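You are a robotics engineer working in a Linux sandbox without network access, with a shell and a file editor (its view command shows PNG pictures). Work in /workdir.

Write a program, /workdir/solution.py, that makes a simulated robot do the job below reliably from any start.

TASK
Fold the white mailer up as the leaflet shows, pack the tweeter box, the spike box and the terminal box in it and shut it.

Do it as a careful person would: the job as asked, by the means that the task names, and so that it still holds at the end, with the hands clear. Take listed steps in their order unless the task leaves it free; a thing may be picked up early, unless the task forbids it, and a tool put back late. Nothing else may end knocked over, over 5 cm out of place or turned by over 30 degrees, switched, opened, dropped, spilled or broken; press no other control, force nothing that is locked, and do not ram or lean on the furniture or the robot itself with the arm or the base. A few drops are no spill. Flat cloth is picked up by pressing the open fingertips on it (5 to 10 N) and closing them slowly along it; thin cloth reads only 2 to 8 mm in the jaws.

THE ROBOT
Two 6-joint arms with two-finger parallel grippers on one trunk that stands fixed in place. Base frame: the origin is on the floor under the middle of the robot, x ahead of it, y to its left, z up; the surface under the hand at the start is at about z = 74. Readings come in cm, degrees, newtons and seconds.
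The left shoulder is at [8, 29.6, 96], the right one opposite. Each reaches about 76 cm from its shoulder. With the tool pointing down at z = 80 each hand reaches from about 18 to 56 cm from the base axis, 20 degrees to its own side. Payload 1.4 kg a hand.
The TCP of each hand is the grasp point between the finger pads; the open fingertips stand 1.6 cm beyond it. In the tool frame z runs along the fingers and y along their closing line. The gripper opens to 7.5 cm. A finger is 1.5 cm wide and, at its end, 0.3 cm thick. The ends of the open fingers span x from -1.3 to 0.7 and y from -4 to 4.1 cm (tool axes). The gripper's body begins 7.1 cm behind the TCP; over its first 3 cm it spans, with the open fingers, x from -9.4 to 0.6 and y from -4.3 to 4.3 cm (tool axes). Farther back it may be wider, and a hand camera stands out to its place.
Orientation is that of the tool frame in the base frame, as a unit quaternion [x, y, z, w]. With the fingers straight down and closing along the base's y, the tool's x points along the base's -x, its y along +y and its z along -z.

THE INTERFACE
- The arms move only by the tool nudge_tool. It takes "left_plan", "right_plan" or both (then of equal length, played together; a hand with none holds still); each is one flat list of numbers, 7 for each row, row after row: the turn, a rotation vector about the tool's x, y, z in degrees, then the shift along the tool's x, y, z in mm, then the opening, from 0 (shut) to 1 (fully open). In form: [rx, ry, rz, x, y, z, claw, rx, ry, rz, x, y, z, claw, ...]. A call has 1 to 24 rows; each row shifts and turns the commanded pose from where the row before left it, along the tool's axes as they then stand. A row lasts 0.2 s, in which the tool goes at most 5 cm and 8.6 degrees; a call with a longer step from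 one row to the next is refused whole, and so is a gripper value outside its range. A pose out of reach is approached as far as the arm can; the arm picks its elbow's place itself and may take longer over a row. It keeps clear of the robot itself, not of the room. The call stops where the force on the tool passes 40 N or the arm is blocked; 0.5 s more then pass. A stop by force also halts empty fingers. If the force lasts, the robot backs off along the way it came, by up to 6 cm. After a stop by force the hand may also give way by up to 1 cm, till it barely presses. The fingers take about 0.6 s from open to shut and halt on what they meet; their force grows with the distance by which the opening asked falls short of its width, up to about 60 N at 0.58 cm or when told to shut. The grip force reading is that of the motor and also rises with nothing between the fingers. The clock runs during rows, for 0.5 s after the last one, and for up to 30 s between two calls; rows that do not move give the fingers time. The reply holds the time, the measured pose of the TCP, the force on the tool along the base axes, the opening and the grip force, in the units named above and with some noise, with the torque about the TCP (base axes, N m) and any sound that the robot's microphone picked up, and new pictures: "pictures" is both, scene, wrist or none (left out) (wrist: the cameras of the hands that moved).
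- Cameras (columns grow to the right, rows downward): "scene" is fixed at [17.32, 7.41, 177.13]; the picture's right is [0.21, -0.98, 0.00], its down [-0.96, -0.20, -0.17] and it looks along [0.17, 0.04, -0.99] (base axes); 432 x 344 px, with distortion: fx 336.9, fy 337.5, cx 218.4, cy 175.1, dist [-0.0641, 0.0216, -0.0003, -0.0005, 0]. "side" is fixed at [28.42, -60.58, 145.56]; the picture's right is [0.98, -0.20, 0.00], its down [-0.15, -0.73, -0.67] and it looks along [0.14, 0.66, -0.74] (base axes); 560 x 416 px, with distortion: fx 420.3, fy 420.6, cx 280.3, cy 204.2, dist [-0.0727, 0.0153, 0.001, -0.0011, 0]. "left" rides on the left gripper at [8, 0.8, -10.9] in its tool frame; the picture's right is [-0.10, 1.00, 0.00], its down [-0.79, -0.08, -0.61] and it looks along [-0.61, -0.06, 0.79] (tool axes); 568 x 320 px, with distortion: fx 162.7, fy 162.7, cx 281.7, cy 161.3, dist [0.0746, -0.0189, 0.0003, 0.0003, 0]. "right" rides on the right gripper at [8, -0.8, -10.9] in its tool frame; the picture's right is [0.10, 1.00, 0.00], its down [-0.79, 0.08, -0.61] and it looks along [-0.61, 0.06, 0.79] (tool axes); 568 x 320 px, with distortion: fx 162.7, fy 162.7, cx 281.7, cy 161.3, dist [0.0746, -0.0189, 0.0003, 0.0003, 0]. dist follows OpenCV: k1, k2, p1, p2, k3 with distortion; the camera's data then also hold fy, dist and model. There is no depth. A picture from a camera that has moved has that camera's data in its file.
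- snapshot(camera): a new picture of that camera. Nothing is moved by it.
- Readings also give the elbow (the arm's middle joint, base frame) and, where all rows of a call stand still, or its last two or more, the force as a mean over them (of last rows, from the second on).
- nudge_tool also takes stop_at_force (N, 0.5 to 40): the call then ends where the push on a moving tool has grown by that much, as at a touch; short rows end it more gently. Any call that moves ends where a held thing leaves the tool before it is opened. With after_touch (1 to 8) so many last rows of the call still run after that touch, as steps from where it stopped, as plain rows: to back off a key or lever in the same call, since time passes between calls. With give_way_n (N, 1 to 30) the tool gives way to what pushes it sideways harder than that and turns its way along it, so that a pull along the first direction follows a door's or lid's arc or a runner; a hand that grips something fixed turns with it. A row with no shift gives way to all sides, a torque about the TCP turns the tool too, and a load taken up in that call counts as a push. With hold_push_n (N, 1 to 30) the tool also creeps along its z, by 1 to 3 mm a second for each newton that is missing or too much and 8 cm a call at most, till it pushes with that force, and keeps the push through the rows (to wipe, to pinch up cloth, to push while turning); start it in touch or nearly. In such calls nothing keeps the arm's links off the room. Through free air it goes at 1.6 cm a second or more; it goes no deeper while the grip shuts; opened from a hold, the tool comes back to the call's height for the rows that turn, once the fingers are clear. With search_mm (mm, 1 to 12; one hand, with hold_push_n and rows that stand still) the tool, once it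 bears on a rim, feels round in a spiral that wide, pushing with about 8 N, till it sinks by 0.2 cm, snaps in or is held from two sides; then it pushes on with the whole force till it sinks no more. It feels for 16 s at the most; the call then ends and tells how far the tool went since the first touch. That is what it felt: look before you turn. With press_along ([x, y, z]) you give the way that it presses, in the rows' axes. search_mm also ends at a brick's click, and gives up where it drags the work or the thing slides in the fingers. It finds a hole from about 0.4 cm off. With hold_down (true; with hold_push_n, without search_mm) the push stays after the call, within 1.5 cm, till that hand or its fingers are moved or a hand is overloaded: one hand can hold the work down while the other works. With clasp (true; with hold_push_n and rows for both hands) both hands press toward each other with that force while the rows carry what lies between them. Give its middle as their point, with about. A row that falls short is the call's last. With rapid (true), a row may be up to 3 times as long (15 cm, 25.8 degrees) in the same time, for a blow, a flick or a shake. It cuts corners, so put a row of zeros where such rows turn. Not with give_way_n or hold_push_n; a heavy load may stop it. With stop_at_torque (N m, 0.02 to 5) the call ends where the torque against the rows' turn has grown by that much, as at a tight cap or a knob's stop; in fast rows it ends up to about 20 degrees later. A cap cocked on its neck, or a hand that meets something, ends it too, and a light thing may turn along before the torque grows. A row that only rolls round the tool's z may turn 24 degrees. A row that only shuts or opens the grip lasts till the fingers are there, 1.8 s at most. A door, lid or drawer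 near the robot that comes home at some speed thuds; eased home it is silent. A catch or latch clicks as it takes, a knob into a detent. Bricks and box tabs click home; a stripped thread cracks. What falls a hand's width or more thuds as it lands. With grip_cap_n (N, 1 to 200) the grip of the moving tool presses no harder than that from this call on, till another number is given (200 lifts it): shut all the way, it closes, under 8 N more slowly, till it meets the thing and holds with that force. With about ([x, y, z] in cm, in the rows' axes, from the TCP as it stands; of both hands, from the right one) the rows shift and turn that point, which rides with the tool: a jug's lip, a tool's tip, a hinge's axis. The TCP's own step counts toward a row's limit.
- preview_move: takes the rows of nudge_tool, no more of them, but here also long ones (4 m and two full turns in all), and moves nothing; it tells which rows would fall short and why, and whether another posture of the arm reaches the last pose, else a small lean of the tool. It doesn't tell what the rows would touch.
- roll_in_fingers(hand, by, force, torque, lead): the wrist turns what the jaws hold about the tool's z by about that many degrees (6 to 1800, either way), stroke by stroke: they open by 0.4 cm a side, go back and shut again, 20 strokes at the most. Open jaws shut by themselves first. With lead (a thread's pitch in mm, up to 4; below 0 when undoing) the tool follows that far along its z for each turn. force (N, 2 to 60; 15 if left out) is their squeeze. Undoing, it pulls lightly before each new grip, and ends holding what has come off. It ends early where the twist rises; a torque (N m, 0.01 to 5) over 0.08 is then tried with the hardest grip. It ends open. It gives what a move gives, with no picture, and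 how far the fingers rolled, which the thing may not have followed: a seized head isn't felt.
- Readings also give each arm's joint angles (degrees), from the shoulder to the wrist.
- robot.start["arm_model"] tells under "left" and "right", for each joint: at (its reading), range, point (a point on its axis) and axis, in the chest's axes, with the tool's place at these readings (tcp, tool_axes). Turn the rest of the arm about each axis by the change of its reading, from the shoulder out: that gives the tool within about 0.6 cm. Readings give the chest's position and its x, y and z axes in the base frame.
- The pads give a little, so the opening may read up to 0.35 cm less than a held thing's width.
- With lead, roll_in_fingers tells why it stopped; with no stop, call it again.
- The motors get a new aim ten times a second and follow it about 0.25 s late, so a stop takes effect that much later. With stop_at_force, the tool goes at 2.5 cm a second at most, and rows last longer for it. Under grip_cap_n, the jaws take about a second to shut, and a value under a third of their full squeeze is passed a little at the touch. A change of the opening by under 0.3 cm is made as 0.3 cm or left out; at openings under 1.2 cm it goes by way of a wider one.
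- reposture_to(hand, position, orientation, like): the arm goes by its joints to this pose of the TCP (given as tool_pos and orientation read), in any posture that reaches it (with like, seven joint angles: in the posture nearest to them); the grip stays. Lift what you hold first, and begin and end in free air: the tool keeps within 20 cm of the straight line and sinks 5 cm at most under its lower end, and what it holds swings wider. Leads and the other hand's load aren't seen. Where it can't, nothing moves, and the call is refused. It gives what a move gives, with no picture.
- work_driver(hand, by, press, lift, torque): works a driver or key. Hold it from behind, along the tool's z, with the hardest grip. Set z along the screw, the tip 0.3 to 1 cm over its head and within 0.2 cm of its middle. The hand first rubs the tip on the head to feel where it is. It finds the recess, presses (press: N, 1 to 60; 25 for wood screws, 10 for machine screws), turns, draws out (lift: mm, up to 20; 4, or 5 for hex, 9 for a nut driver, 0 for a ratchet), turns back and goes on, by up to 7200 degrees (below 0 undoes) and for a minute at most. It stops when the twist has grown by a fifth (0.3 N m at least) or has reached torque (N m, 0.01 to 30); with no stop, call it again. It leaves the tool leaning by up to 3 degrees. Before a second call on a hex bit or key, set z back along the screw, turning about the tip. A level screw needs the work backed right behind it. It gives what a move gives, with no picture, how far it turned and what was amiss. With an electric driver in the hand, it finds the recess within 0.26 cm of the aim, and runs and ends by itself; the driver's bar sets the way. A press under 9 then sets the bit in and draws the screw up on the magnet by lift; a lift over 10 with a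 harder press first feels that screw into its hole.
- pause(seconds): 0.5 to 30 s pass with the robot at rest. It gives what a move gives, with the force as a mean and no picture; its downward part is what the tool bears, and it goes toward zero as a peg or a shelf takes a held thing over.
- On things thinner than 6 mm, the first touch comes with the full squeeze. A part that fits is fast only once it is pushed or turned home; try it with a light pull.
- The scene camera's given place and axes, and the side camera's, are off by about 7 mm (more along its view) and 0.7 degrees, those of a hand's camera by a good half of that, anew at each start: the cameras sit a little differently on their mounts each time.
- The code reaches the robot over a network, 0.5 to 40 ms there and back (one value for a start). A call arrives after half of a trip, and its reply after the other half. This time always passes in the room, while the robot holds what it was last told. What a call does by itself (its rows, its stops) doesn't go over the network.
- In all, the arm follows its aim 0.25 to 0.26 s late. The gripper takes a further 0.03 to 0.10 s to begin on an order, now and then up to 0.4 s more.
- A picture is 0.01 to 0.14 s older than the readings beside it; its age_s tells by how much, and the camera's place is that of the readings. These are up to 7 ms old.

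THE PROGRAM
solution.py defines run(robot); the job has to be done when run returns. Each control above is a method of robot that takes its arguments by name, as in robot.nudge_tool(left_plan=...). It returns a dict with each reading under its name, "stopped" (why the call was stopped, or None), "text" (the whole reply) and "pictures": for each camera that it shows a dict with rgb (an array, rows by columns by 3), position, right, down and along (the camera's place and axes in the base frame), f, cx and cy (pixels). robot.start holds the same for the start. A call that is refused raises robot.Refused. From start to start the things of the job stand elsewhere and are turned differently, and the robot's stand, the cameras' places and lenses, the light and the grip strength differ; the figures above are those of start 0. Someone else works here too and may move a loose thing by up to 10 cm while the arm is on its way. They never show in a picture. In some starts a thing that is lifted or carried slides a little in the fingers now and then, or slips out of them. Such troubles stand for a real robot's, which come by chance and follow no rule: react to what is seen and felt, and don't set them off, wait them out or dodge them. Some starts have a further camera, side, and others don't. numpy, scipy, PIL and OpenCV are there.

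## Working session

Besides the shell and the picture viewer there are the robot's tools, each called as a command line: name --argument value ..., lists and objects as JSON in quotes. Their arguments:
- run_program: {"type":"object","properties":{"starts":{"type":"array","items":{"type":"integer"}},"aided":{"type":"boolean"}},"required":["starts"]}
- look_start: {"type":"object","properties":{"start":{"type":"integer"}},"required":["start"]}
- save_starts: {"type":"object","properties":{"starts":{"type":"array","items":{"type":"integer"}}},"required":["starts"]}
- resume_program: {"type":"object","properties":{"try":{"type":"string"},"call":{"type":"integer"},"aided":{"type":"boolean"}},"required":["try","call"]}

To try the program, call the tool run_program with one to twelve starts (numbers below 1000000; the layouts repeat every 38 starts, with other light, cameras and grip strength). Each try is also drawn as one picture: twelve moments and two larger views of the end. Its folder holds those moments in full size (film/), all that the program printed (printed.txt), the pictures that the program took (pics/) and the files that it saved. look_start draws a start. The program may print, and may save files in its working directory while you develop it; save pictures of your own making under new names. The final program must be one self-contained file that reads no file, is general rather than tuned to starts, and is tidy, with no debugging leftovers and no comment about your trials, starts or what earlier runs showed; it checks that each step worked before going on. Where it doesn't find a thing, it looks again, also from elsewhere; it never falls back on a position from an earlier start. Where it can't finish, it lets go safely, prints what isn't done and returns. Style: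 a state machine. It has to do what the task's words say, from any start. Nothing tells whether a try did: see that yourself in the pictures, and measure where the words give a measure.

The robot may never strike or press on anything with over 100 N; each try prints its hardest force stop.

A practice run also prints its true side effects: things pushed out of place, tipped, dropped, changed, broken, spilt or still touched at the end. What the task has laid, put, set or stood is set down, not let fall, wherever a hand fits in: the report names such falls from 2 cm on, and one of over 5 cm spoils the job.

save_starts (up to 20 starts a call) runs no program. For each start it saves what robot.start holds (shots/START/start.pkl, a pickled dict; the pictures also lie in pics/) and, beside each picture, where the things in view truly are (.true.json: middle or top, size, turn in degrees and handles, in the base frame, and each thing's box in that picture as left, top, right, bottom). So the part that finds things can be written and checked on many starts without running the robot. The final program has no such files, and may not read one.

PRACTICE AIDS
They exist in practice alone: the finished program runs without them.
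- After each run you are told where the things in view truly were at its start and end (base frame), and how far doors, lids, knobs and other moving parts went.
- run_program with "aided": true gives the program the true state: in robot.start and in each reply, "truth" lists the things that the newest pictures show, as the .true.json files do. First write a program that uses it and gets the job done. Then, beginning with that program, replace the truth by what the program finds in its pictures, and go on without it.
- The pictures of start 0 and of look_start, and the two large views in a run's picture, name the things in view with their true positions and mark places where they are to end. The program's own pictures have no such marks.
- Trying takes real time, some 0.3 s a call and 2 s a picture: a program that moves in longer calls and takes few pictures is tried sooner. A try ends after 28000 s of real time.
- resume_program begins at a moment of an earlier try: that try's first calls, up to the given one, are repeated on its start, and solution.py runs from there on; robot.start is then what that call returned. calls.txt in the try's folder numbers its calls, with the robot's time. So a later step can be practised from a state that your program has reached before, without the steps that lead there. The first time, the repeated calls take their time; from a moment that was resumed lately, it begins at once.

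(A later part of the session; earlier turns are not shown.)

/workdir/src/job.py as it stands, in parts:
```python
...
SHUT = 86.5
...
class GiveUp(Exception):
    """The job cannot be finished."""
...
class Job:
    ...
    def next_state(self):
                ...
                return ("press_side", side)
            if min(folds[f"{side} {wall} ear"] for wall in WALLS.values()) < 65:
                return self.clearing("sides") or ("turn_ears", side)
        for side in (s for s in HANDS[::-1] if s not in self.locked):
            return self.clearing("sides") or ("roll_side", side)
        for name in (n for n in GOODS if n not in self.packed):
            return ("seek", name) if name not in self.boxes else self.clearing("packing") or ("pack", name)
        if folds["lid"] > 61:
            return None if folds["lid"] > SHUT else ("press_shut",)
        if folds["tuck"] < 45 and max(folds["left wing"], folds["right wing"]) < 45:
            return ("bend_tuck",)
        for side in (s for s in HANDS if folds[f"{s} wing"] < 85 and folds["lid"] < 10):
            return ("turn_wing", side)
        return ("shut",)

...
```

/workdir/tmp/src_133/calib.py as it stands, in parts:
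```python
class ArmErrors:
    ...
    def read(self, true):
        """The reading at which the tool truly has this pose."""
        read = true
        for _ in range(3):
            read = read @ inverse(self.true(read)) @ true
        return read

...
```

```bash
cd /workdir; cat src/lid.py; cat dev.sh mk.sh o.sh
```

```text
ON_THE_GOODS = 2.1
TUCKED_IN = 114
LID_HINGE = np.array([5.9, 7.47])


def lid_frames(lid, tuck=0.0):
    return panel_frames({"back": 90, "lid": lid, "tuck": tuck})


def side_on(s, lean):
    """Fingers that reach in from side s along a flap's faces, in the axes of the flat blank."""
    return aimed(np.dot(cos_sin(lean), [-Y, -s * X]), s * X - Y)


def crease_tuck(rig, s, lid, top=113):
    """While the other hand holds the packed tray down, takes the tuck by its faces and bends it over; the lid keeps its place."""
    hand, holder, upright = HAND_AT[s], HAND_AT[-s], -16
    R = turn(X, 16) @ aimed(leaning(s * X, 25), -s * X)
    way = [standing([-s * 13, -3.5, 13], R), standing([-s * 3, -2, 10], R)]

    def grip(lid_angle, tuck=0.0, back=0.0):
        return lid_frames(lid_angle, tuck)["tuck"] @ tip_at([s * (4.5 + back), 26.5, CARD / 2], side_on(s, 68))

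    def bent(lid_angle, tuck, down=3.0, ahead=-1.7):
        F, T = lid_frames(lid_angle)["lid"], grip(lid_angle, tuck)
        on_crease = apply(inverse(T), apply(F, [s * 4.5, 24.66, 0]))
        return shifted(rig.pushing(hand, T, F[:3, :3] @ [0, -down, ahead], on_crease), *lag)

    hold_base(rig, holder, -s, -0.4, R, -16 * Z, way, ON_THE_GOODS)
    rig.travel({hand: [grip(lid, back=16), grip(lid, back=8)]}, 5)
    rig.move({hand: grip(lid)}, step=2)
    rig.settle(hand, grip(lid), 2, 0.3)
    lag = rig.lag(hand)
    rig.move({hand: [0] * 2}, grip_cap_n=200)
    rig.move({hand: [bent(lid, 0, 2, 0)] + [bent(lid + (upright - lid) * a / 60, a) for a in range(10, 61, 10)]}, step=1.5)
    rig.move({hand: [bent(upright, a) for a in range(70, 101, 10)]}, step=1.5)
    _, y, z = apply(rig.pose(hand) @ inverse(grip(0)), [0, 5.9, 18.9])
    yielded = np.clip(math.degrees(math.atan2(5.9 - y, z - 7.47)) - upright, -5, 15)
    rig.move({hand: bent(upright, top + yielded)}, step=1.5)
    rig.move({hand: [bent(upright, 90, 2, -1), bent(upright, 75, 1, -0.5), bent(upright, 63, 0, 0)]}, step=1.5)
    rig.move({hand: [3, 3, shifted(rig.aim(hand), x=s * 10)]}, step=2)
    rest(rig, hand, by_way_of=[shifted(rig.aim(hand), x=s * 8, y=-3)])
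    rig.move({holder: [rig.pose(holder), *way[::-1]]}, step=2.5)
    rest(rig, holder)


def onto_the_goods(s):
    """A way for the hand of side s under the tuck and down on the middle box."""
    def leant(lean, x, y, z):
        return standing([s * (1.2 + x), y, ON_THE_GOODS + z], turn(Y, s * 8) @ aimed(leaning(Y, lean), -Y))

    return [leant(30, 16, -3.8, 7.9), leant(30, 0, -3.8, 6.7), leant(35, 0, -1.6, 3.4), leant(39.5, 0, 0.5, 0)]


def fold_wing(rig, s, lid):
    """While the other hand holds the packed tray down, sweeps a wing round and pinches it against the lid."""
    hand, holder = HAND_AT[s], HAND_AT[-s]
    F, R = lid_frames(lid + 9)["lid"], side_on(s, 78)

    def key(out, front, back, push=0.0):
        opening = max(0, front - back)
        T = F @ tip_at([s * (9.22 + out), 18.8, CARD / 2 + front - opening / 2], R)
        return rig.pushing(hand, T, F[:3, :3] @ unit([-s * front, 0, out]) * push), opening

    *way, held = onto_the_goods(-s)
    rig.travel({holder: way}, 0)
    hold(rig, holder, held, -15 * Z)
    before = key(3.6, -4, 0)[0]
    rig.travel({hand: [shifted(before, x=s * 9, y=-8), shifted(before, x=s * 7)]}, 0)
    rig.move({hand: before}, step=2)
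    rig.move({hand: [key(3.6, 0, 0, 1), key(3.3, 2.2, -1, 2), key(2.4, 3.5, -2.5, 2), key(0.8, 3.9, -3, 2), key(-1, 3.5, -3, 2),
                     key(-2.3, 2.4, -2, 2), key(-3.1, 1.2, -1, 1), key(-3.4, 0.5, -0.5), key(-3.4, 0.5, -0.5)]}, step=1.2, grip_cap_n=200)
    rig.call("pause", seconds=1)
    rig.move({hand: [key(-3, 1.2, -1.5), key(-2, 2.6, -2), key(1, 3, -2.5), key(9, 3, -2.5)]}, step=1.5)
    rig.move({holder: [rig.pose(holder)] + [shifted(T, z=0.6) for T in way[::-1]]}, step=2.5)
    rest(rig, *HANDS)


def astride(s, lid, tuck, on_tuck, on_lid=None, tilt=None, opening=None):
    """Pose and opening with one fingertip on the tuck and the other on the lid, so far from their crease, or level with it."""
    F = lid_frames(lid, tuck)
    front = apply(F["tuck"], [s * 1.5, 24.66 + on_tuck, 0])
    back = None if on_lid is None else apply(F["lid"], [s * 1.5, 24.66 - on_lid, 0])
    if tilt is not None:
        across = np.array([0, *cos_sin(tilt)]) * opening
        front, back = (front, front + across) if back is None else (back - across, back)
    line, lean = back - front, np.interp(lid, [0, 41], [40, 15])
    return tip_at((front + back) / 2, turn(line, s * lean) @ aimed(np.cross(line, X), s * X), (0.3, 0)), np.linalg.norm(line)


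def behind_the_tray(s):
    """A way for the hand of side s to where its fingers brace the back wall."""
    return [tip_at([s * x, y, z], turn(Y, -s * 25) @ side_on(s, lean), (0.6, 0))
            for x, y, z, lean in ((16, 3, 12, 95), (13, 7.3, 5, 92), (8, 7.3, 4.5, 86), (1.5, 7.2, 4.5, 82), (1.5, 6.25, 4.5, 82))]


class Astride:
    """A hand with one finger on the tuck and one on the lid. It learns the force with which the card pushes it off its way."""

    def __init__(self, rig, s):
        self.rig, self.s, self.hand = rig, s, HAND_AT[s]
        self.force, self.back = np.zeros(3), 0.0

    def row(self, key, force):
        T, opening = astride(self.s, *key)
        return self.rig.pushing(self.hand, shifted(T, y=self.back), force), opening

    def follow(self, *keys, press=0.0):
        self.rig.move({self.hand: [self.row(key, -press * (Z + 0.2 * Y)) for key in keys]}, step=1.2)

    def steer(self, *keys, tries=3, within=0.35):
        for key in keys:
            turned = turn(X, key[0])
            place, *pushed = (apply(self.row(key, force)[0], [0, 0, TIP]) for force in (0 * X, X, Y, Z))
            for _ in range(tries):
                self.rig.move({self.hand: self.row(key, turned @ self.force)}, step=1.2)
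                miss = place - self.rig.tip(self.hand)
                more = 0.7 * np.linalg.solve((np.array(pushed) - place).T, miss)
                self.force = turned.T @ np.clip(turned @ self.force + more, [-2, -3, -13], [2, 5, 2])
                if np.linalg.norm(miss[1:]) < within:
                    break

    def angles(self, off):
        """The angles of lid and tuck if both lie against the fingertips, and the hand is so far off along the mailer's y."""
        def bearing(offset):
            return math.degrees(math.atan2(-offset[0], offset[1]) + CARD / 2 / np.linalg.norm(offset))

        T, half = shifted(self.rig.pose(self.hand), y=-off), self.rig.arms[self.hand].opening / 2
        front, back = sorted((apply(T, [0.3, k * half, TIP])[1:] for k in (-1, 1)), key=lambda tip: tip[0])
        lid = bearing(back - LID_HINGE)
        return lid, bearing(front - apply(lid_frames(lid)["lid"], [0, 24.66, CARD / 2])[1:]) - lid


def shut_lid(rig, s, lid, tuck, ahead, glance):
    """While the other hand braces the tray, draws the lid down by its tuck, steers that behind the front wall and presses.

    Tells whether the tuck went in; if it does not, the lid is let rise again."""
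    hand, holder, fingers = HAND_AT[s], HAND_AT[-s], Astride(rig, s)
    keys = [(lid + max((42 - lid) * u, least), tuck + (112 - tuck) * v, 4.6, *rear) for u, least, v, *rear in (
        (0, 0, 0, None, 5, JAWS), (0.24, 4, 0.17, None, 0, JAWS), (0.39, 6, 0.43, None, -5, JAWS), (0.54, 4, 0.76, None, -8, 7),
        (0.69, 1, 0.88, 3.9), (0.83, -3, 0.95, 4.8), (1, -7, 1, 5.5))]
    behind = shifted(astride(s, *keys[0])[0], *-1.7 * lid_frames(lid, tuck)["tuck"][:3, 2])
    *way, braced = behind_the_tray(-s)

    def bent_in(key, least, most):
        for _ in range(5):
            fingers.steer(key, within=0.25)
            seen = glance(hand, {off: fingers.angles(off) for off in np.arange(-1.2, 1.3, 0.1)})
            if seen["lid"] < 30 or least < seen["tuck"] < most:
                return seen["lid"] > 30
            fingers.back += np.clip(0.065 * (TUCKED_IN - seen["tuck"]), -0.6, 0.6)
        return False

    rig.travel({holder: way}, 0)
    rig.move({holder: braced}, step=0.6)
    rig.settle(holder, braced, 1, 0.15, Y)
    rig.travel({hand: [shifted(behind, x=s * 14, y=-3, z=2), shifted(behind, x=s * 3, z=1)]}, JAWS)
    rig.settle(hand, behind, 1, 0.3)
    fingers.follow(keys[0])
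    fingers.steer(*keys[1:3], tries=1)
    fingers.back = -ahead
    fingers.steer(*keys[3:-1])
    if tucked := bent_in(keys[-1], 107, 118.5) and bent_in((49, 113, 4.4, 5.5), 111.5, 180):
        fingers.steer((56, 113, 4, 5.5), (63, 109, 3.3, 5.4), tries=2)
        fingers.steer((72, 100, 2.6, 5.3), tries=5)
        tucked = fingers.angles(fingers.back)[0] > 66
    if tucked:
        fingers.follow((73, 100, 4, 6, 2, 6.6), (76, 100, 4, 6, -10, JAWS), press=5)
        fingers.follow((82, 90, 4, 5.7, -12, JAWS), (90, 90, 4, 5.5, -12, JAWS), press=5)
        fingers.follow((90, 90, 4, 5.5, -12, JAWS), press=16)
        rig.call("pause", seconds=2)
    else:
        fingers.follow(*keys[:2:-1])
        rig.move({hand: [JAWS] * 2})
    lift_off(rig, hand, 10)
    rest(rig, hand, by_way_of=[shifted(rig.aim(hand), x=s * 14, z=1)])
    rest(rig, holder, by_way_of=way[::-1])
    return tucked


def press_lid(rig, s, lid):
    """Presses a lid that stands ajar home by its front edge."""
    hand, R = HAND_AT[s], aimed(leaning(-s * X, 10), s * X)
    ajar, home = (standing(apply(lid_frames(angle)["lid"], [0, 23, 0]), R) for angle in (lid, 90))
    rig.travel({hand: [shifted(ajar, x=s * 14, z=8), shifted(ajar, z=4)]}, 0)
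    rig.move({hand: ajar}, step=1.5)
    rig.move({hand: rig.pushing(hand, home, -22 * Z)}, step=0.8)
    rig.call("pause", seconds=2)
    lift_off(rig, hand, 8)
    rest(rig, hand, by_way_of=[shifted(rig.aim(hand), x=s * 14, z=2)])
#!/bin/bash
# dev.sh ['python settings']
cd /workdir; (cd src; cat kin.py calib.py mailer.py view.py outline.py $(ls track.py 2>/dev/null) rig.py eyes.py table.py goods.py fold.py lid.py plan.py pack.py job.py; cat ../exp/harness.py; echo "$1") > solution.py; python3 -m py_compile solution.py; python3 -m pyflakes solution.py 2>/dev/null | head
#!/bin/bash
cd /workdir; cat "$@" > solution.py; python3 -m py_compile solution.py
#!/bin/bash
# o.sh [RUN] [full]: out.txt of the newest (or given) run, all starts; routine lines are left out unless full
r=${1:-$(ls /workdir/runs | tail -1 | cut -c1-3)}
for d in /workdir/runs/$r*; do echo "== $(basename $d)"; python3 - $d/out.txt $2 <<'P'
import sys,re
t=open(sys.argv[1]).read()
t=re.sub(r' out of reach,\s*: row [\d, ]+\(row \d+: ',' OOR ',t); t=re.sub(r'the arm |cm and |\.0 degrees\)?|degrees\)?','',t)
t=re.sub(r' +',' ',t.replace('\n',' '))
if len(sys.argv)<3:
    t=re.sub(r' ERR [LR]inner 1?\d/-?0| >>\d+ row 1[12] \(\w+\): the held thing left the tool| [LR]inner=(9|1[0-3])\b| [LR][fb]E=(-\d+|8[4-9]|9[0-6])\b| [LR]outer=(8[6-9]|9[0-2])| [LR]inner=(8[5-9]|9[0-6])| back=8\d| lid=-(1\d|2[0-3])\b| front=(8[3-9]|9[0-2])','',t)
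    t=re.sub(r' >>\d+ click, click',' C',t); t=t.replace("would meet the robot's body; short by",'body').replace('the held thing left the tool','SLIP').replace(" ['scene', 'side']",'').replace('turn_','').replace('raise_','r').replace('stand_','s').replace('roll_side','roll')
    t=re.sub(r' (sp|te|tw) in \((\S+) (\S+) \S+\) z1\.[0-2]',r' \2,\3',t).replace(' right',' R').replace(' left',' L')
print(t)
P
done
```

```bash
cd /workdir; python3 - <<'P'
import re
p='src/job.py'; t=open(p).read()
t=t.replace('''            return None if folds["lid"] > SHUT else ("press_shut",)
''','''            return None if folds["lid"] > SHUT else ("press_shut",)
        if folds["lid"] > 47:
            raise GiveUp("the tuck has come down outside the front wall")
''')
open(p,'w').write(t)
p='src/lid.py'; t=open(p).read()
t=t.replace("(0.83, -3, 0.95, 4.8), (1, -7, 1, 5.5))]","(0.83, 0, 0.95, 4.8), (1, -5, 1, 5.5))]")
open(p,'w').write(t)
P
./dev.sh "HIDE_SIDE=True"; cat exp/harness.py; cat src/rig.py
```

```text
import pickle, os, sys, time, io, glob, traceback
np.set_printoptions(precision=2, suppress=True, linewidth=170)
import builtins
say = builtins.print
def print(*a, file=None, **k):
    if file: return say(*a, file=file)
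    with open('out.txt', 'a') as f: say(*a, file=f)
SHORT = lambda n: n[13:].replace(' wall top', ' top').replace('lid wing', 'wing').replace(' wall', '').replace(' flap', '')
TINY = lambda n: n.replace('left ', 'L').replace('right ', 'R').replace(' ear', 'E').replace('front', 'f').replace('back', 'b') if ' ' in n else n
def truth_pose(T):
    A = [(0, 0)]; B = [T['']['centre'][:2]]
    for n in ('front', 'back', 'left outer', 'right outer'):
        if n in T: A.append(PANELS[n][1]); B.append(T[n]['pivot'][:2])
    A = np.array(A, float); B = np.array(B); a = A - A.mean(0); c = B - B.mean(0)
    th = np.degrees(np.arctan2((a[:, 0] * c[:, 1] - a[:, 1] * c[:, 0]).sum(), (a * c).sum())) if len(A) > 2 else T['']['yaw']
    R = turn(Z, th); return frame(R, np.r_[B.mean(0) - R[:2, :2] @ A.mean(0), 74])
def true_now(job, *cams):
    job.rig.truth = {}
    for c in cams or ('scene',): job.rig.call('snapshot', camera=c)
    T = {SHORT(n): t for n, t in job.rig.truth.items() if n.startswith('white mailer')}
    return job.G @ truth_pose(T), {n: t['now'] for n, t in T.items() if 'now' in t}
def xyz(T): return '(%.1f %.1f %.0f)' % (T[0, 3], T[1, 3], yaw_of(T))
class DevRig(Rig):
    n = 0; t = 0
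    def call(s, control, **a):
        r = Rig.call(s, control, **a); s.n += control != 'preview_move' or COUNT_PREVIEWS; s.t = r.get('time_s', s.t)
        if control == 'snapshot':
            s.pics = getattr(s, 'pics', 0) + 1
            for t in r.get('truth') or (): s.truth[t['name']] = t
        if control == 'nudge_tool':
            for l in r['text'].split('\n'):
                if not re.match(r"(time_s|stops so|chest|(left|right)(_| joints allow))", l) or "click" in l: print('  >>%d' % s.n, re.sub(r'approached as far as the arm can|\(1 is at the shoulder\)|\(the readings are.*|; the commanded.*|stopped in |the force on the tool passed its limit at | hand\b|heard: ', '', l)[:130])
        if control == 'preview_move': return r
        with open('log.txt', 'a') as f:
            print(s.n, '%.1f' % s.t, control, {k: v for k, v in a.items() if not k.endswith('_plan')} or '', *('%s tip %s z %s aim %s F %s g %.1f |' % (h[0], s.tip(h).round(1), np.degrees(np.arcsin(s.pose(h)[:2, 2])).round(0), apply(s.aim(h), [0, 0, TIP]).round(1), s.force(h).round(0), s.arms[h].opening) for h in HANDS if h + '_plan' in a), s.watch() if WATCH and control == 'nudge_tool' else '', file=f)
        return r
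    def watch(s):
        T = {}
        for c in WATCH_CAMS:
            s.n += 1
            for t in s.robot.snapshot(camera=c).get('truth') or ():
                if t['name'].startswith('white mailer'): T[SHORT(t['name'])] = t
        o = ' '.join('%s=%.0f' % (TINY(n), T[n]['now']) if n in T else '?' for n in WATCH)
        if 'lid' in T and 'tuck' in T and s.arms['right'].opening > 2:
            c = apply(lid_frames(T['lid']['now'])['lid'], [0, 24.66, 0])[1:]; Mi = inverse(s.G @ truth_pose(T)) @ s.work if '' in T else np.eye(4)
            f, b = sorted((apply(Mi @ s.pose('right'), [0.3, k * s.arms['right'].opening / 2, TIP])[1:] for k in (-1, 1)), key=lambda p: p[0])
            o += ' a%.1f b%.1f d%.1f' % (np.linalg.norm(f - c), np.linalg.norm(b - c), np.linalg.norm(f - LID_HINGE))
        if '' in T:
            M = inverse(s.work) @ s.G @ truth_pose(T)
            if gap(M, np.eye(4))[0] > .25 or gap(M, np.eye(4))[1] > 1: o += ' M' + xyz(M)
            if T['']['centre'][2] > 74.4: o += ' up%.1f' % (T['']['centre'][2] - 74.15)
        return o
class Pickler(pickle.Pickler):
    def persistent_id(s, o):
        if o is s.robot: return 'robot'
        if isinstance(o, type) and globals().get(o.__name__) is o and o.__module__ == Job.__module__: return o.__name__
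class Unpickler(pickle.Unpickler):
    def persistent_load(s, i): return s.robot if i == 'robot' else globals()[i]
def packed_view(v): return {**v.__dict__, 'rgb': cv2.imencode('.png', (v.rgb - 4).astype(np.uint8))[1]}
class DevJob(Job):
    TRIES = 3; G = None; looks = 0; shown = {}
    def __init__(s, robot):
        Job.__init__(s, robot); s.rig.__class__ = DevRig; s.rig.truth = {}
        if HIDE_SIDE and int(robot.start['left_tool_pos'][0] * 100) % 2: s.eyes.fixed.pop('side', None)
    def enter(s, name, args):
        for A in s.rig.arms.values(): A.errors.views = []
        with open('ck_%d.pkl' % s.rig.n, 'wb') as f: p = Pickler(f); p.robot = s.rig.robot; p.dump(s)
        s.state = name
        print('#%d %s %s' % (s.rig.n, name, ' '.join(a.split()[0] for a in args if isinstance(a, str))), args[1][0] + ' ' + xyz(args[1][2] @ inverse(args[1][1])) if name == 'park' else '', flush=True)
        if name in STOP_AT or s.rig.n > LAST_CALL: raise GiveUp('stop')
        Job.enter(s, name, args)
    def survey(s):
        Job.survey(s); t = s.plan.table; print('   table', t.front, t.right, t.left, xyz(s.plan.across), xyz(s.pose), list(s.eyes.fixed))
    def look(s):
        s.rig.truth = {}; old = dict(s.boxes); was = set(s.packed); Job.look(s); o = ''
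        for n in GOODS:
            t = s.rig.truth.get(n)
            if t and s.G is not None:
                P = s.G @ level(*t['centre'][:2], t['yaw'])
                if n in s.packed:
                    if n not in was: o += ' %s in %s z%.1f' % (n[:2], xyz(inverse(s.pose) @ P), t['centre'][2] - 74)
                elif n not in s.boxes or gap(P, s.boxes[n])[0] > 1: o += ' %s MISSEEN %s true %s' % (n[:2], xyz(s.boxes[n]) if n in s.boxes else None, xyz(P))
            if n in s.boxes and (n not in old or gap(old[n], s.boxes[n])[0] > 1.2): o += ' %s now %s' % (n[:2], xyz(s.boxes[n]))
        o += ''.join(' %s packed' % n[:2] for n in s.packed - was if n not in s.rig.truth)
        if o: print('  ', o)
    def glance(s, hand, held):
        s.rig.truth = {}; seen = []; look = s.eyes.look
        s.eyes.look = lambda *c: seen.extend(look(*c)) or seen
        lid, tuck = list(held.values())[12]; before = s.pose
        try: got = Job.glance(s, hand, held)
        finally: del s.eyes.look
        T = {SHORT(n): t for n, t in s.rig.truth.items() if n.startswith('white mailer')}; true = {n: t['now'] for n, t in T.items() if 'now' in t}
        M = s.G @ truth_pose(T) if '' in T else None
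        pickle.dump(dict(views=[packed_view(v) for v in seen], pose=before, folds=s.folds, loose=set(), expected={'lid': lid, 'tuck': tuck}, state='glance', M=M, true=true, hand=s.rig.pose('right'), opening=s.rig.arms['right'].opening), open('glance_%03d.pkl' % s.rig.n, 'wb'))
        edge = lambda l, t: apply(lid_frames(l, t)['tuck'], [0, 31.3, 0])[1]
        print('   G%s %.0f,%.0f(%.0f,%.0f)' % ('?' if len(got) == 2 else '', got['lid'], got['tuck'], lid, tuck) + ('/%.0f,%.0f' % (true['lid'], true['tuck']) if 'lid' in true and 'tuck' in true else '') + (' M' + xyz(inverse(before) @ M) if M is not None else ''))
        return got
    def follow_mailer(s, views, loose, wide):
        T = {SHORT(n): t for n, t in s.rig.truth.items() if n.startswith('white mailer')}; M = None
        true = {n: t['now'] for n, t in T.items() if 'now' in t}
        for n in [n for n in true if 'inner' in n]:
            if n[:-5] + 'top' in true: true[n] = (true[n] + true[n[:-5] + 'top']) / 2
            else: del true[n]
        if '' in T:
            M = truth_pose(T)
            if s.G is None: s.rig.G = s.G = s.pose @ inverse(M)
            M = s.G @ M
        if not wide: pickle.dump(dict(views=[packed_view(v) for v in views], pose=s.pose, folds=s.folds, loose=set(loose), expected=s.expected, state=s.state, M=M, true=true, locked=set(s.locked)), open('look_%03d.pkl' % s.rig.n, 'wb'))
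        before = s.pose
        if not Job.follow_mailer(s, views, loose, wide): print('  NOT SEEN', wide); return False
        new = {n: a for n, a in s.folds.items() if abs(a - s.shown.get(n, 0)) > 3.5}; s.shown = {**s.shown, **new}
        o = ' '.join('%s=%.0f' % (TINY(n), a) for n, a in new.items())
        if gap(before, s.pose)[0] > .5 or gap(before, s.pose)[1] > 1.5: o += ' moved ' + (xyz(inverse(before) @ s.pose) if gap(before, s.pose)[1] < 10 else 'to ' + xyz(s.pose))
        if M is not None:
            if gap(M, s.pose)[0] > .45 or gap(M, s.pose)[1] > 1.3: o += ' POSE ERR ' + xyz(inverse(M) @ s.pose)
            o += ''.join(' ERR %s %.0f/%.0f' % (TINY(n), s.folds[n], true[n]) for n in s.loose if n in true and abs(s.folds[n] - true[n]) > 9)
        if o: print('    ', o)
        return True
def run(robot):
    t0 = time.time()
    if RESUME:
        jobs = []
        for moment in RESUME if isinstance(RESUME, list) else [RESUME]:
            with open(glob.glob('/workdir/runs/%s/ck_%d.pkl' % moment)[0], 'rb') as f: u = Unpickler(f); u.robot = robot; jobs.append(u.load())
        job = min(jobs, key=lambda j: abs(j.rig.t - robot.start['time_s']) + np.abs(j.rig.arms['left'].reading[:3, 3] - robot.start['left_tool_pos']).sum())
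        job.tries = Counter(); job.rig.G = job.G
        for A in job.rig.arms.values():
            if not hasattr(A, 'lead'): A.command, A.lead, A.lost = A.aim, np.zeros(6), True
        if not hasattr(job, 'expected'):
            job.folds = {n: job.folds[n] for n in FOLDS}; job.expected = {}; job.packed = set(job.packed); job.clicked = set(); job.troubles = job.rig.clicks = 0
            job.loose = {n for n in FOLDS if abs(job.folds[n]) > 3 and not (n.split()[0] in job.locked and 'wing' not in n)}
        PREPARE(job)
    else: job = DevJob(robot)
    try: MAIN(job); print('DONE'); say('DONE')
    except GiveUp as e: print('GIVE UP', e); say('GIVE UP', e)
    print('t=%.0f real %.0f' % (job.rig.t, time.time() - t0))
HIDE_SIDE = False; WATCH = (); WATCH_CAMS = ('scene',); COUNT_PREVIEWS = True; RESUME = None; STOP_AT = (); LAST_CALL = 1200; PREPARE = lambda job: None; MAIN = lambda job: job.run()


JAWS = 7.5
TIP = 1.6
OUT_OF_REACH = "the way is out of reach"


class Trouble(Exception):
    """A step that did not work."""


def tip_at(point, R, corner=(0.0, 0.0)):
    """Tool pose that puts a point of the fingers' end (x, y in the tool) at a place."""
    return frame(R, np.asarray(point, float) - R @ [corner[0], corner[1], TIP])


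def standing(point, R):
    """Tool pose in which the shut fingers stand on a level surface at a place."""
    return tip_at(point, R, (0.6 if R[2, 0] < -0.02 else -0.8 if R[2, 0] > 0.02 else 0.0,
                             -0.3 * np.clip(R[2, 1] / 0.02, -1, 1)))


def shifted(T, x=0.0, y=0.0, z=0.0):
    return frame(T[:3, :3], T[:3, 3] + [x, y, z])


def leaning(toward, degrees):
    """Direction of fingers that point down and, by so many degrees, toward a level direction."""
    return unit(toward) * math.sin(math.radians(degrees)) - Z * math.cos(math.radians(degrees))


def row_from(A, B, claw):
    D = inverse(A) @ B
    return [float(v) for v in (*np.degrees(rotvec(D[:3, :3])), *(10 * D[:3, 3]), claw)]


class Arm:
    FRICTION = np.array([0.22, 0.55, 0.33, 0.25, 0.3, 0.25])

    def __init__(self, name, start, chest):
        self.name = name
        self.kin = Kinematics(start["arm_model"][name], chest)
        self.errors = ArmErrors(self.kin)
        self.note(start)
        self.start_anew(False)
        self.claw = min(1.0, self.opening / JAWS)

    def start_anew(self, lost):
        """Takes the reading for the commanded pose; a lost arm knows that pose only roughly."""
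        self.aim, self.command, self.lead, self.lost = self.reading, self.reading, np.zeros(6), lost

    def leading(self, T):
        """The command for a next aim, with each joint led by what its friction holds it back; and that lead."""
        q = self.kin.solve(T)[0]
        lead = np.clip(self.lead + 3 * (q - self.kin.solve(self.aim)[0]), -self.FRICTION, self.FRICTION)
        return self.kin.forward(q + lead) @ inverse(self.kin.forward(q)) @ T, lead

    def note(self, reply):
        if self.name + "_tool_pos" in reply:
            self.reading = frame(Rot.from_quat(reply[self.name + "_orientation"]).as_matrix(), reply[self.name + "_tool_pos"])
            self.force = np.array(reply[self.name + "_force"], float)
            self.opening, self.joints = reply[self.name + "_opening"], reply[self.name + "_joint angles"]

    def margin(self, T):
        return self.kin.solve(T)[1]

    def body_clearance(self, T):
        """How far hand and wrist keep from the robot's plate and from the arm's own foot."""
        centres, radii = (a[:self.kin.HAND + 6] for a in self.kin.spheres(T))
        foot = self.kin.points[0]
        plate = np.maximum(centres[:, 0] - foot[0] - 10.0, centres[:, 2] - foot[2] + 5.0)
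        return (np.minimum(plate, np.linalg.norm((centres - foot)[:, :2], axis=1) - 7.0) - radii).min()

    def outward(self, point):
        """The level direction from the arm's foot to a place."""
        return unit((np.asarray(point, float) - self.kin.points[0]) * [1, 1, 0])


class Rig:
    """Moves the arms. Poses are true ones, given in the frame `self.work`; a number in a way sets the opening (cm)."""
    ROWS = 24

    def __init__(self, robot):
        self.robot = robot
        chest = frame(np.array(robot.start["chest axes"], float).T, robot.start["chest position"])
        self.arms = {hand: Arm(hand, robot.start, chest) for hand in HANDS}
        self.work, self.clicks = np.eye(4), 0

    def call(self, control, **arguments):
        reply = getattr(self.robot, control)(**arguments)
        for arm in self.arms.values():
            arm.note(reply)
        self.clicks += "click" in reply["text"]
        return reply

    def pose(self, hand):
        arm = self.arms[hand]
        return inverse(self.work) @ arm.errors.true(arm.reading)

    def aim(self, hand):
        arm = self.arms[hand]
        return inverse(self.work) @ arm.errors.true(arm.aim)

    def tip(self, hand):
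        return apply(self.pose(hand), [0, 0, TIP])

    def lag(self, hand):
        """How far the soft arm stays behind its aim."""
        return self.aim(hand)[:3, 3] - self.pose(hand)[:3, 3]

    def force(self, hand):
        return self.work[:3, :3].T @ self.arms[hand].force

    def as_read(self, hand, T):
        return self.arms[hand].errors.read(self.work @ T)

    def pushing(self, hand, T, force, corner=(0.0, 0.0)):
        """The aim that makes the fingers' end, or another point of the tool, push with a force (N) at T."""
        T = self.work @ T
        aim = self.arms[hand].kin.loaded(T, self.work[:3, :3] @ force, apply(T, [*corner, TIP][:3]))
        return inverse(self.work) @ aim

    def arms_gap(self, left, right):
        (a, ra), (b, rb) = (self.arms[hand].kin.spheres(self.work @ T) for hand, T in zip(HANDS, (left, right)))
        return (np.linalg.norm(a[:, None] - b, axis=2) - ra[:, None] - rb).min()

    def rows(self, hand, way, step, swing):
        """Cuts a way into rows of aim and claw. A pair of pose and opening changes both together."""
        arm = self.arms[hand]
        T, claw, out = arm.aim, arm.claw, []
        for item in way if isinstance(way, list) else [way]:
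            goal, opening = item if isinstance(item, tuple) else (item, None) if np.ndim(item) else (None, item)
            T1 = T if goal is None else arm.kin.eased(self.as_read(hand, goal))
            claw1 = claw if opening is None else min(1.0, max(0.0, opening / JAWS))
            distance, angle = gap(T, T1)
            n = max(1, math.ceil(distance / step), math.ceil(angle / swing))
            late = goal is not None
            out += [(blend(T, T1, k / n), claw + (claw1 - claw) * (k - late) / n) for k in range(1, n + 1)]
            T, claw = T1, claw1
        return out if out[-1][1] == claw else out + [(T, claw)]

    def send(self, plans, options):
        """One call with as many of the rows as fit in; gives why it ended early, if it did, and how many rows are done."""
        arms, numbers, stages = [self.arms[hand] for hand in plans], {hand: [] for hand in plans}, []
        for k, goals in enumerate(zip(*plans.values())):
            commands = [arm.leading(T) for arm, (T, _) in zip(arms, goals)]
            gaps = [gap(arm.command, C) for arm, (C, _) in zip(arms, commands)]
            n = max(max(1, math.ceil(distance / 4.95), math.ceil(angle / 8.55)) for distance, angle in gaps)
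            if stages and len(stages) + n > self.ROWS:
                break
            for left in range(n, 0, -1):
                for arm, (T, claw), (C, lead) in zip(arms, goals, commands):
                    command = blend(arm.command, C, 1 / left)
                    numbers[arm.name] += row_from(arm.command, command, claw)
                    arm.aim, arm.command, arm.lead, arm.claw = blend(arm.aim, T, 1 / left), command, lead, claw
                stages.append((k, [(arm.aim, arm.command, arm.lead, arm.claw) for arm in arms]))
        reply = self.call("nudge_tool", **{hand + "_plan": plan for hand, plan in numbers.items()}, **options)
        last = re.search(r"(?:stopped in|as the arm can:) row (\d+)", reply["text"])
        k, states = stages[int(last.group(1)) - 1 if last else -1]
        for arm, state in zip(arms, states):
            arm.aim, arm.command, arm.lead, arm.claw = state
            arm.lost |= "hold_push_n" in options
        if reply["stopped"]:
            for arm in self.arms.values():
                arm.start_anew(True)
            return reply["stopped"].split(";")[0], k
        short = re.findall(r"(left|right) hand out of reach.*short by ([\d.]+) cm and ([\d.]+)", reply["text"])
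        for hand, distance, angle in short:
            self.arms[hand].lost = True
            if float(distance) > 0.8 or float(angle) > 2.5:
                self.arms[hand].start_anew(True)
        return short and OUT_OF_REACH, k + 1

    def play(self, plans, patience=4, **options):
        """Plays rows. Past a few that fall short, where card slides out of the fingers, or after one jolt, it goes on."""
        count, shortfalls = max(len(plan) for plan in plans.values()), 0
        plans = {hand: plan + plan[-1:] * (count - len(plan)) for hand, plan in plans.items()}
        resting = {hand: (arm.aim, arm.claw) for hand, arm in self.arms.items() if hand not in plans}
        while count:
            why, done = self.send(plans, options)
            count -= done
            plans = {hand: plan[done:] for hand, plan in plans.items()}
            if why == OUT_OF_REACH:
                shortfalls += 1
            elif why:
                patience -= 1 if "held thing left" in why else 3
                plans.update({hand: [row] * count for hand, row in resting.items()})
            if patience < 0 or shortfalls > 5:
                raise Trouble(why)

    def move(self, ways, step=3.0, swing=7.0, **options):
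        self.play({hand: self.rows(hand, way, step, swing) for hand, way in ways.items()}, **options)

    def swing_rows(self, hand, goals, opening):
        """Rows through free air that go evenly in the joints from pose to pose."""
        arm = self.arms[hand]
        T, fine = arm.aim, []
        for goal in goals:
            T1 = arm.kin.eased(self.as_read(hand, goal))
            q0, q1 = arm.kin.solve(T)[0], arm.kin.solve(T1)[0]
            rest0, rest1 = inverse(arm.kin.forward(q0)) @ T, inverse(arm.kin.forward(q1)) @ T1
            n = max(2, math.ceil(np.abs(q1 - q0).max() / 1.5))
            for k in range(1, n + 1):
                P = arm.kin.forward(q0 + (q1 - q0) * k / n) @ blend(rest0, rest1, k / n)
                P[2, 3] = max(P[2, 3], T[2, 3] + (T1[2, 3] - T[2, 3]) * k / n - 0.5)
                fine.append(P)
            T = T1
        poses, last = [], arm.aim
        for P, following in zip(fine, fine[1:]):
            distance, angle = gap(last, following)
            if distance > 4.2 or angle > 7.6:
                poses.append(P)
                last = P
        claw = arm.claw if opening is None else min(1.0, opening / JAWS)
        return [(P, claw) for P in poses + [T]]

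    def reachable(self, hand, goals):
        """Asks the robot whether the open hand could travel by way of these poses."""
        if self.arms[hand].claw < 1:
            self.move({hand: [JAWS] * 3})
        poses = [T for T, _ in self.swing_rows(hand, goals, None)]
        poses = [self.arms[hand].command] + poses[::-math.ceil(len(poses) / self.ROWS)][::-1]
        plan = [number for A, B in zip(poses, poses[1:]) for number in row_from(A, B, 1.0)]
        return "fall short" not in self.call("preview_move", **{hand + "_plan": plan})["text"]

    def travel(self, goals, opening=None):
        """Takes the hands through free air by way of the given poses."""
        arms = [self.arms[hand] for hand in goals]
        for arm in (arm for arm in arms if arm.lost):
            arm.start_anew(True)
        self.play({hand: self.swing_rows(hand, way if isinstance(way, list) else [way], opening) for hand, way in goals.items()}, 0)
        for arm in (arm for arm in arms if arm.lost):
            with suppress(self.robot.Refused):
                arm.lost = bool(self.call("reposture_to", hand=arm.name, position=arm.command[:3, 3].tolist(), like=arm.joints,
                                          orientation=Rot.from_matrix(arm.command[:3, :3]).as_quat().tolist())["stopped"])

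    def settle(self, hand, T, tries=2, within=0.1, axes=(1, 1, 1)):
        """Makes up for what the soft arm falls short of a place."""
        for _ in range(tries):
            miss = (T[:3, 3] - self.pose(hand)[:3, 3]) * axes
            if np.linalg.norm(miss) < within:
                break
            self.move({hand: shifted(self.aim(hand), *np.clip(miss, -2.5, 2.5))})
```

run_program --starts '[83,47,84,85,86,87,88,89,90,91,92,93]' --aided true

```text
start 83: the program ran to its end; ended at 950 s after 595 calls; force stops 0; side effects: none; picture: runs/142_start83/film.png
truly, at the start (base frame, cm): white mailer middle [30.6, 6.2, 74.1], turned -103.0 degrees; tweeter box middle [30.4, 35.2, 74.9], turned -170.0 degrees; white mailer inside top [31.0, 6.1, 74.3], turned -103.0 degrees; spike box middle [29.9, -34.7, 74.8], turned 53.0 degrees; terminal box middle [44.1, -20.0, 74.8], turned 127.0 degrees; white mailer left outer wall middle [33.9, 19.8, 74.1], turned to -0.0 degrees (shut 90.0, open 0.0); white mailer right back ear middle [36.9, -8.3, 74.1], turned to 0.0 degrees (shut 90.0, open 0.0); white mailer right inner wall middle [25.6, -15.2, 74.1], turned to 0.0 degrees (shut 90.0, open 0.0); white mailer left front ear middle [24.4, 20.6, 74.1], turned to -0.0 degrees (shut 90.0, open 0.0); white mailer right wall top middle [26.5, -11.3, 74.1], turned to 0.0 degrees (shut 90.0, open 0.0); white mailer front wall middle [21.4, 8.4, 74.1], turned to -0.0 degrees (shut 90.0, open 0.0); white mailer left wall top middle [34.8, 23.7, 74.1], turned to 0.0 degrees (shut 90.0, open 0.0); white mailer left back ear middle [42.7, 16.3, 74.1], turned to 0.0 degrees (shut 90.0, open 0.0); white mailer back wall middle [39.9, 3.9,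 74.1], turned to -0.0 degrees (shut 90.0, open 0.0); white mailer right outer wall middle [27.4, -7.5, 74.1], turned to -0.0 degrees (shut 90.0, open 0.0); white mailer right lid wing middle [46.3, -9.8, 74.1], turned to 0.0 degrees (shut 90.0, open 0.0)
truly, at the end (base frame, cm): white mailer right wall top middle [40.2, -10.1, 81.5], turned to 79.0 degrees (shut 90.0, open 0.0); white mailer left wall top middle [40.0, 10.0, 81.5], turned to 86.3 degrees (shut 90.0, open 0.0); white mailer right outer wall middle [40.2, -10.4, 77.8], turned to 89.7 degrees (shut 90.0, open 0.0); white mailer right inner wall middle [40.2, -9.7, 78.0], turned to 100.4 degrees (shut 90.0, open 0.0); white mailer left outer wall middle [40.0, 10.3, 77.8], turned to 89.6 degrees (shut 90.0, open 0.0); white mailer right lid wing middle [40.4, -9.1, 78.5], turned to 94.4 degrees (shut 90.0, open 0.0); white mailer left inner wall middle [40.0, 9.6, 77.9], turned to 93.1 degrees (shut 90.0, open 0.0); white mailer left lid wing middle [40.2, 9.0, 78.5], turned to 91.9 degrees (shut 90.0, open 0.0); white mailer lid middle [40.2, -0.1, 81.2], turned to 91.3 degrees (shut 90.0, open 0.0); white mailer front wall middle [34.2, -0.1, 77.8], turned to 89.3 degrees (shut 90.0, open 0.0); red plug middle [38.8, -55.6, 74.7], turned -90.0 degrees; white mailer back wall middle [46.0, 0.0, 77.8], turned to 91.0 degrees (shut 90.0, open 0.0); red lead middle [26.4, -58.0, 74.3]; red plug middle [38.8, -60.4, 74.7], turned -90.0 degrees; test amplifier middle [53.5, -60.5, 77.7], turned -90.0 degrees
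truly, parts that move: white mailer left outer wall turns from 90 (shut) to 0 (open) degrees: -0 at the start, -0.1 to 90.4 on the way, 89.6 at the end; white mailer right back ear turns from 90 (shut) to 0 (open) degrees: 0 at the start, -74.7 to 157.2 on the way, 89.5 at the end; white mailer right inner wall turns from 90 (shut) to 0 (open) degrees: 0 at the start, 0 to 131.1 on the way, 100.4 at the end; white mailer left front ear turns from 90 (shut) to 0 (open) degrees: -0 at the start, -44.6 to 155.5 on the way, 89.5 at the end; white mailer right wall top turns from 90 (shut) to 0 (open) degrees: 0 at the start, -0.8 to 80.7 on the way, 79 at the end; white mailer front wall turns from 90 (shut) to 0 (open) degrees: -0 at the start, -0 to 151.7 on the way, 89.3 at the end; white mailer left wall top turns from 90 (shut) to 0 (open) degrees: 0 at the start, -0.6 to 87.7 on the way, 86.3 at the end; white mailer left back ear turns from 90 (shut) to 0 (open) degrees: 0 at the start, -74.7 to 154.1 on the way, 89.5 at the end
DONE

start 47: the program ran to its end; ended at 924 s after 636 calls; force stops 0; side effects: none; picture: runs/142_start47/film.png
truly, at the start (base frame, cm): white mailer middle [36.0, 2.6, 74.1], turned -39.0 degrees; tweeter box middle [31.4, 28.7, 74.9], turned -1.0 degrees; white mailer inside top [36.2, 2.9, 74.3], turned -39.0 degrees; spike box middle [21.2, -17.1, 74.8], turned -139.0 degrees; terminal box middle [35.6, -22.0, 74.8], turned -149.0 degrees; white mailer front wall middle [29.9, -4.8, 74.1], turned to 0.0 degrees (shut 90.0, open 0.0); white mailer right front ear middle [39.8, -12.7, 74.1], turned to -0.0 degrees (shut 90.0, open 0.0); white mailer left back ear middle [32.2, 17.9, 74.1], turned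 to 0.0 degrees (shut 90.0, open 0.0); white mailer left outer wall middle [25.2, 11.5, 74.1], turned to -0.0 degrees (shut 90.0, open 0.0); white mailer right outer wall middle [46.8, -6.3, 74.1], turned to -0.0 degrees (shut 90.0, open 0.0); white mailer left wall top middle [22.1, 14.0, 74.1], turned to 0.0 degrees (shut 90.0, open 0.0); white mailer left inner wall middle [19.1, 16.5, 74.1], turned to 0.0 degrees (shut 90.0, open 0.0); white mailer right wall top middle [49.9, -8.8, 74.1], turned to 0.0 degrees (shut 90.0, open 0.0); white mailer left front ear middle [20.3, 3.4, 74.1], turned to -0.0 degrees (shut 90.0, open 0.0); white mailer left lid wing middle [38.8, 24.8, 74.1], turned to 0.0 degrees (shut 90.0, open 0.0); white mailer back wall middle [42.1, 10.0, 74.1], turned to -0.0 degrees (shut 90.0, open 0.0)
truly, at the end (base frame, cm): white mailer left wall top middle [40.3, 10.6, 81.5], turned to 85.0 degrees (shut 90.0, open 0.0); white mailer right wall top middle [41.3, -9.4, 81.5], turned to 79.4 degrees (shut 90.0, open 0.0); white mailer left outer wall middle [40.3, 10.9, 77.8], turned to 89.6 degrees (shut 90.0, open 0.0); white mailer right outer wall middle [41.3, -9.7, 77.8], turned to 89.7 degrees (shut 90.0, open 0.0); white mailer left inner wall middle [40.3, 10.2, 77.9], turned to 94.4 degrees (shut 90.0, open 0.0); white mailer left lid wing middle [40.5, 9.7, 78.5], turned to 92.3 degrees (shut 90.0, open 0.0); white mailer right inner wall middle [41.3, -9.0, 78.0], turned to 100.0 degrees (shut 90.0, open 0.0); white mailer right lid wing middle [41.4, -8.4, 78.5], turned to 93.2 degrees (shut 90.0, open 0.0); red plug middle [38.9, -50.5, 74.7], turned -90.0 degrees; white mailer lid middle [40.8, 0.6, 81.2], turned to 91.3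 degrees (shut 90.0, open 0.0); red lead middle [26.4, -53.0, 74.3]; red plug middle [38.9, -55.3, 74.7], turned -90.0 degrees; white mailer front wall middle [34.9, 0.3, 77.8], turned to 89.3 degrees (shut 90.0, open 0.0); white mailer back wall middle [46.6, 0.9, 77.8], turned to 91.0 degrees (shut 90.0, open 0.0); test amplifier middle [53.5, -55.5, 77.7], turned -90.0 degrees
truly, parts that move: white mailer front wall turns from 90 (shut) to 0 (open) degrees: 0 at the start, 0 to 147.5 on the way, 89.3 at the end; white mailer right front ear turns from 90 (shut) to 0 (open) degrees: -0 at the start, -28.3 to 156.1 on the way, 89.5 at the end; white mailer left back ear turns from 90 (shut) to 0 (open) degrees: 0 at the start, -75.2 to 154 on the way, 89.5 at the end; white mailer left outer wall turns from 90 (shut) to 0 (open) degrees: -0 at the start, -0.1 to 90.4 on the way, 89.6 at the end; white mailer right outer wall turns from 90 (shut) to 0 (open) degrees: -0 at the start, -0.1 to 90.4 on the way, 89.7 at the end; white mailer left wall top turns from 90 (shut) to 0 (open) degrees: 0 at the start, -0.5 to 86.5 on the way, 85 at the end; white mailer left inner wall turns from 90 (shut) to 0 (open) degrees: 0 at the start, 0 to 131.7 on the way, 94.4 at the end; white mailer right wall top turns from 90 (shut) to 0 (open) degrees: 0 at the start, -0.5 to 81.1 on the way, 79.4 at the end
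DONE

start 84: the program ran to its end; ended at 946 s after 626 calls; force stops 0; side effects: none; picture: runs/142_start84/film.png
truly, at the start (base frame, cm): white mailer middle [30.8, 13.3, 74.1], turned -109.0 degrees; tweeter box middle [46.8, 32.4, 74.9], turned 55.0 degrees; white mailer inside top [31.2, 13.2, 74.3], turned -109.0 degrees; spike box middle [29.8, -27.5, 74.8], turned 5.0 degrees; terminal box middle [40.5, -11.4, 74.8], turned -29.0 degrees; white mailer right wall top middle [25.1, -3.8, 74.1], turned to 0.0 degrees (shut 90.0, open 0.0); white mailer right outer wall middle [26.4, 0.0, 74.1], turned to -0.0 degrees (shut 90.0, open 0.0); white mailer right inner wall middle [23.9, -7.5, 74.1], turned to 0.0 degrees (shut 90.0, open 0.0); white mailer right back ear middle [35.7, -1.7, 74.1], turned to 0.0 degrees (shut 90.0, open 0.0); white mailer right front ear middle [17.9, 4.3, 74.1], turned to -0.0 degrees (shut 90.0, open 0.0); white mailer front wall middle [21.8, 16.3, 74.1], turned to -0.0 degrees (shut 90.0, open 0.0); white mailer back wall middle [39.9, 10.2, 74.1], turned to -0.0 degrees (shut 90.0, open 0.0); white mailer right lid wing middle [45.0, -4.0, 74.1], turned to 0.0 degrees (shut 90.0, open 0.0); white mailer left outer wall middle [35.3, 26.6, 74.1], turned to -0.0 degrees (shut 90.0, open 0.0); white mailer left front ear middle [25.9, 28.3, 74.1], turned to -0.0 degrees (shut 90.0, open 0.0); white mailer left back ear middle [43.8, 22.3, 74.1], turned to 0.0 degrees (shut 90.0, open 0.0)
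truly, at the end (base frame, cm): white mailer left wall top middle [38.7, 10.7, 81.5], turned to 84.2 degrees (shut 90.0, open 0.0); white mailer right wall top middle [39.0, -9.3, 81.5], turned to 77.8 degrees (shut 90.0, open 0.0); white mailer left outer wall middle [38.6, 11.0, 77.8], turned to 89.7 degrees (shut 90.0, open 0.0); white mailer right outer wall middle [39.0, -9.7, 77.8], turned to 89.7 degrees (shut 90.0, open 0.0); white mailer left inner wall middle [38.7, 10.3, 77.9], turned to 95.2 degrees (shut 90.0, open 0.0); white mailer left lid wing middle [38.8, 9.8, 78.5], turned to 92.4 degrees (shut 90.0, open 0.0); white mailer right inner wall middle [39.0, -9.0, 78.0], turned to 101.5 degrees (shut 90.0, open 0.0); white mailer right lid wing middle [39.1, -8.4, 78.5], turned to 91.5 degrees (shut 90.0, open 0.0); red plug middle [38.9, -50.5, 74.7], turned -90.0 degrees; white mailer lid middle [38.8, 0.7, 81.2], turned to 91.3 degrees (shut 90.0, open 0.0); red lead middle [26.4, -53.0, 74.3]; red plug middle [38.9, -55.3, 74.7], turned -90.0 degrees; white mailer front wall middle [32.9, 0.6, 77.8], turned to 89.3 degrees (shut 90.0, open 0.0); white mailer back wall middle [44.6, 0.8, 77.8], turned to 91.0 degrees (shut 90.0, open 0.0); test amplifier middle [53.5, -55.5, 77.7], turned -90.0 degrees
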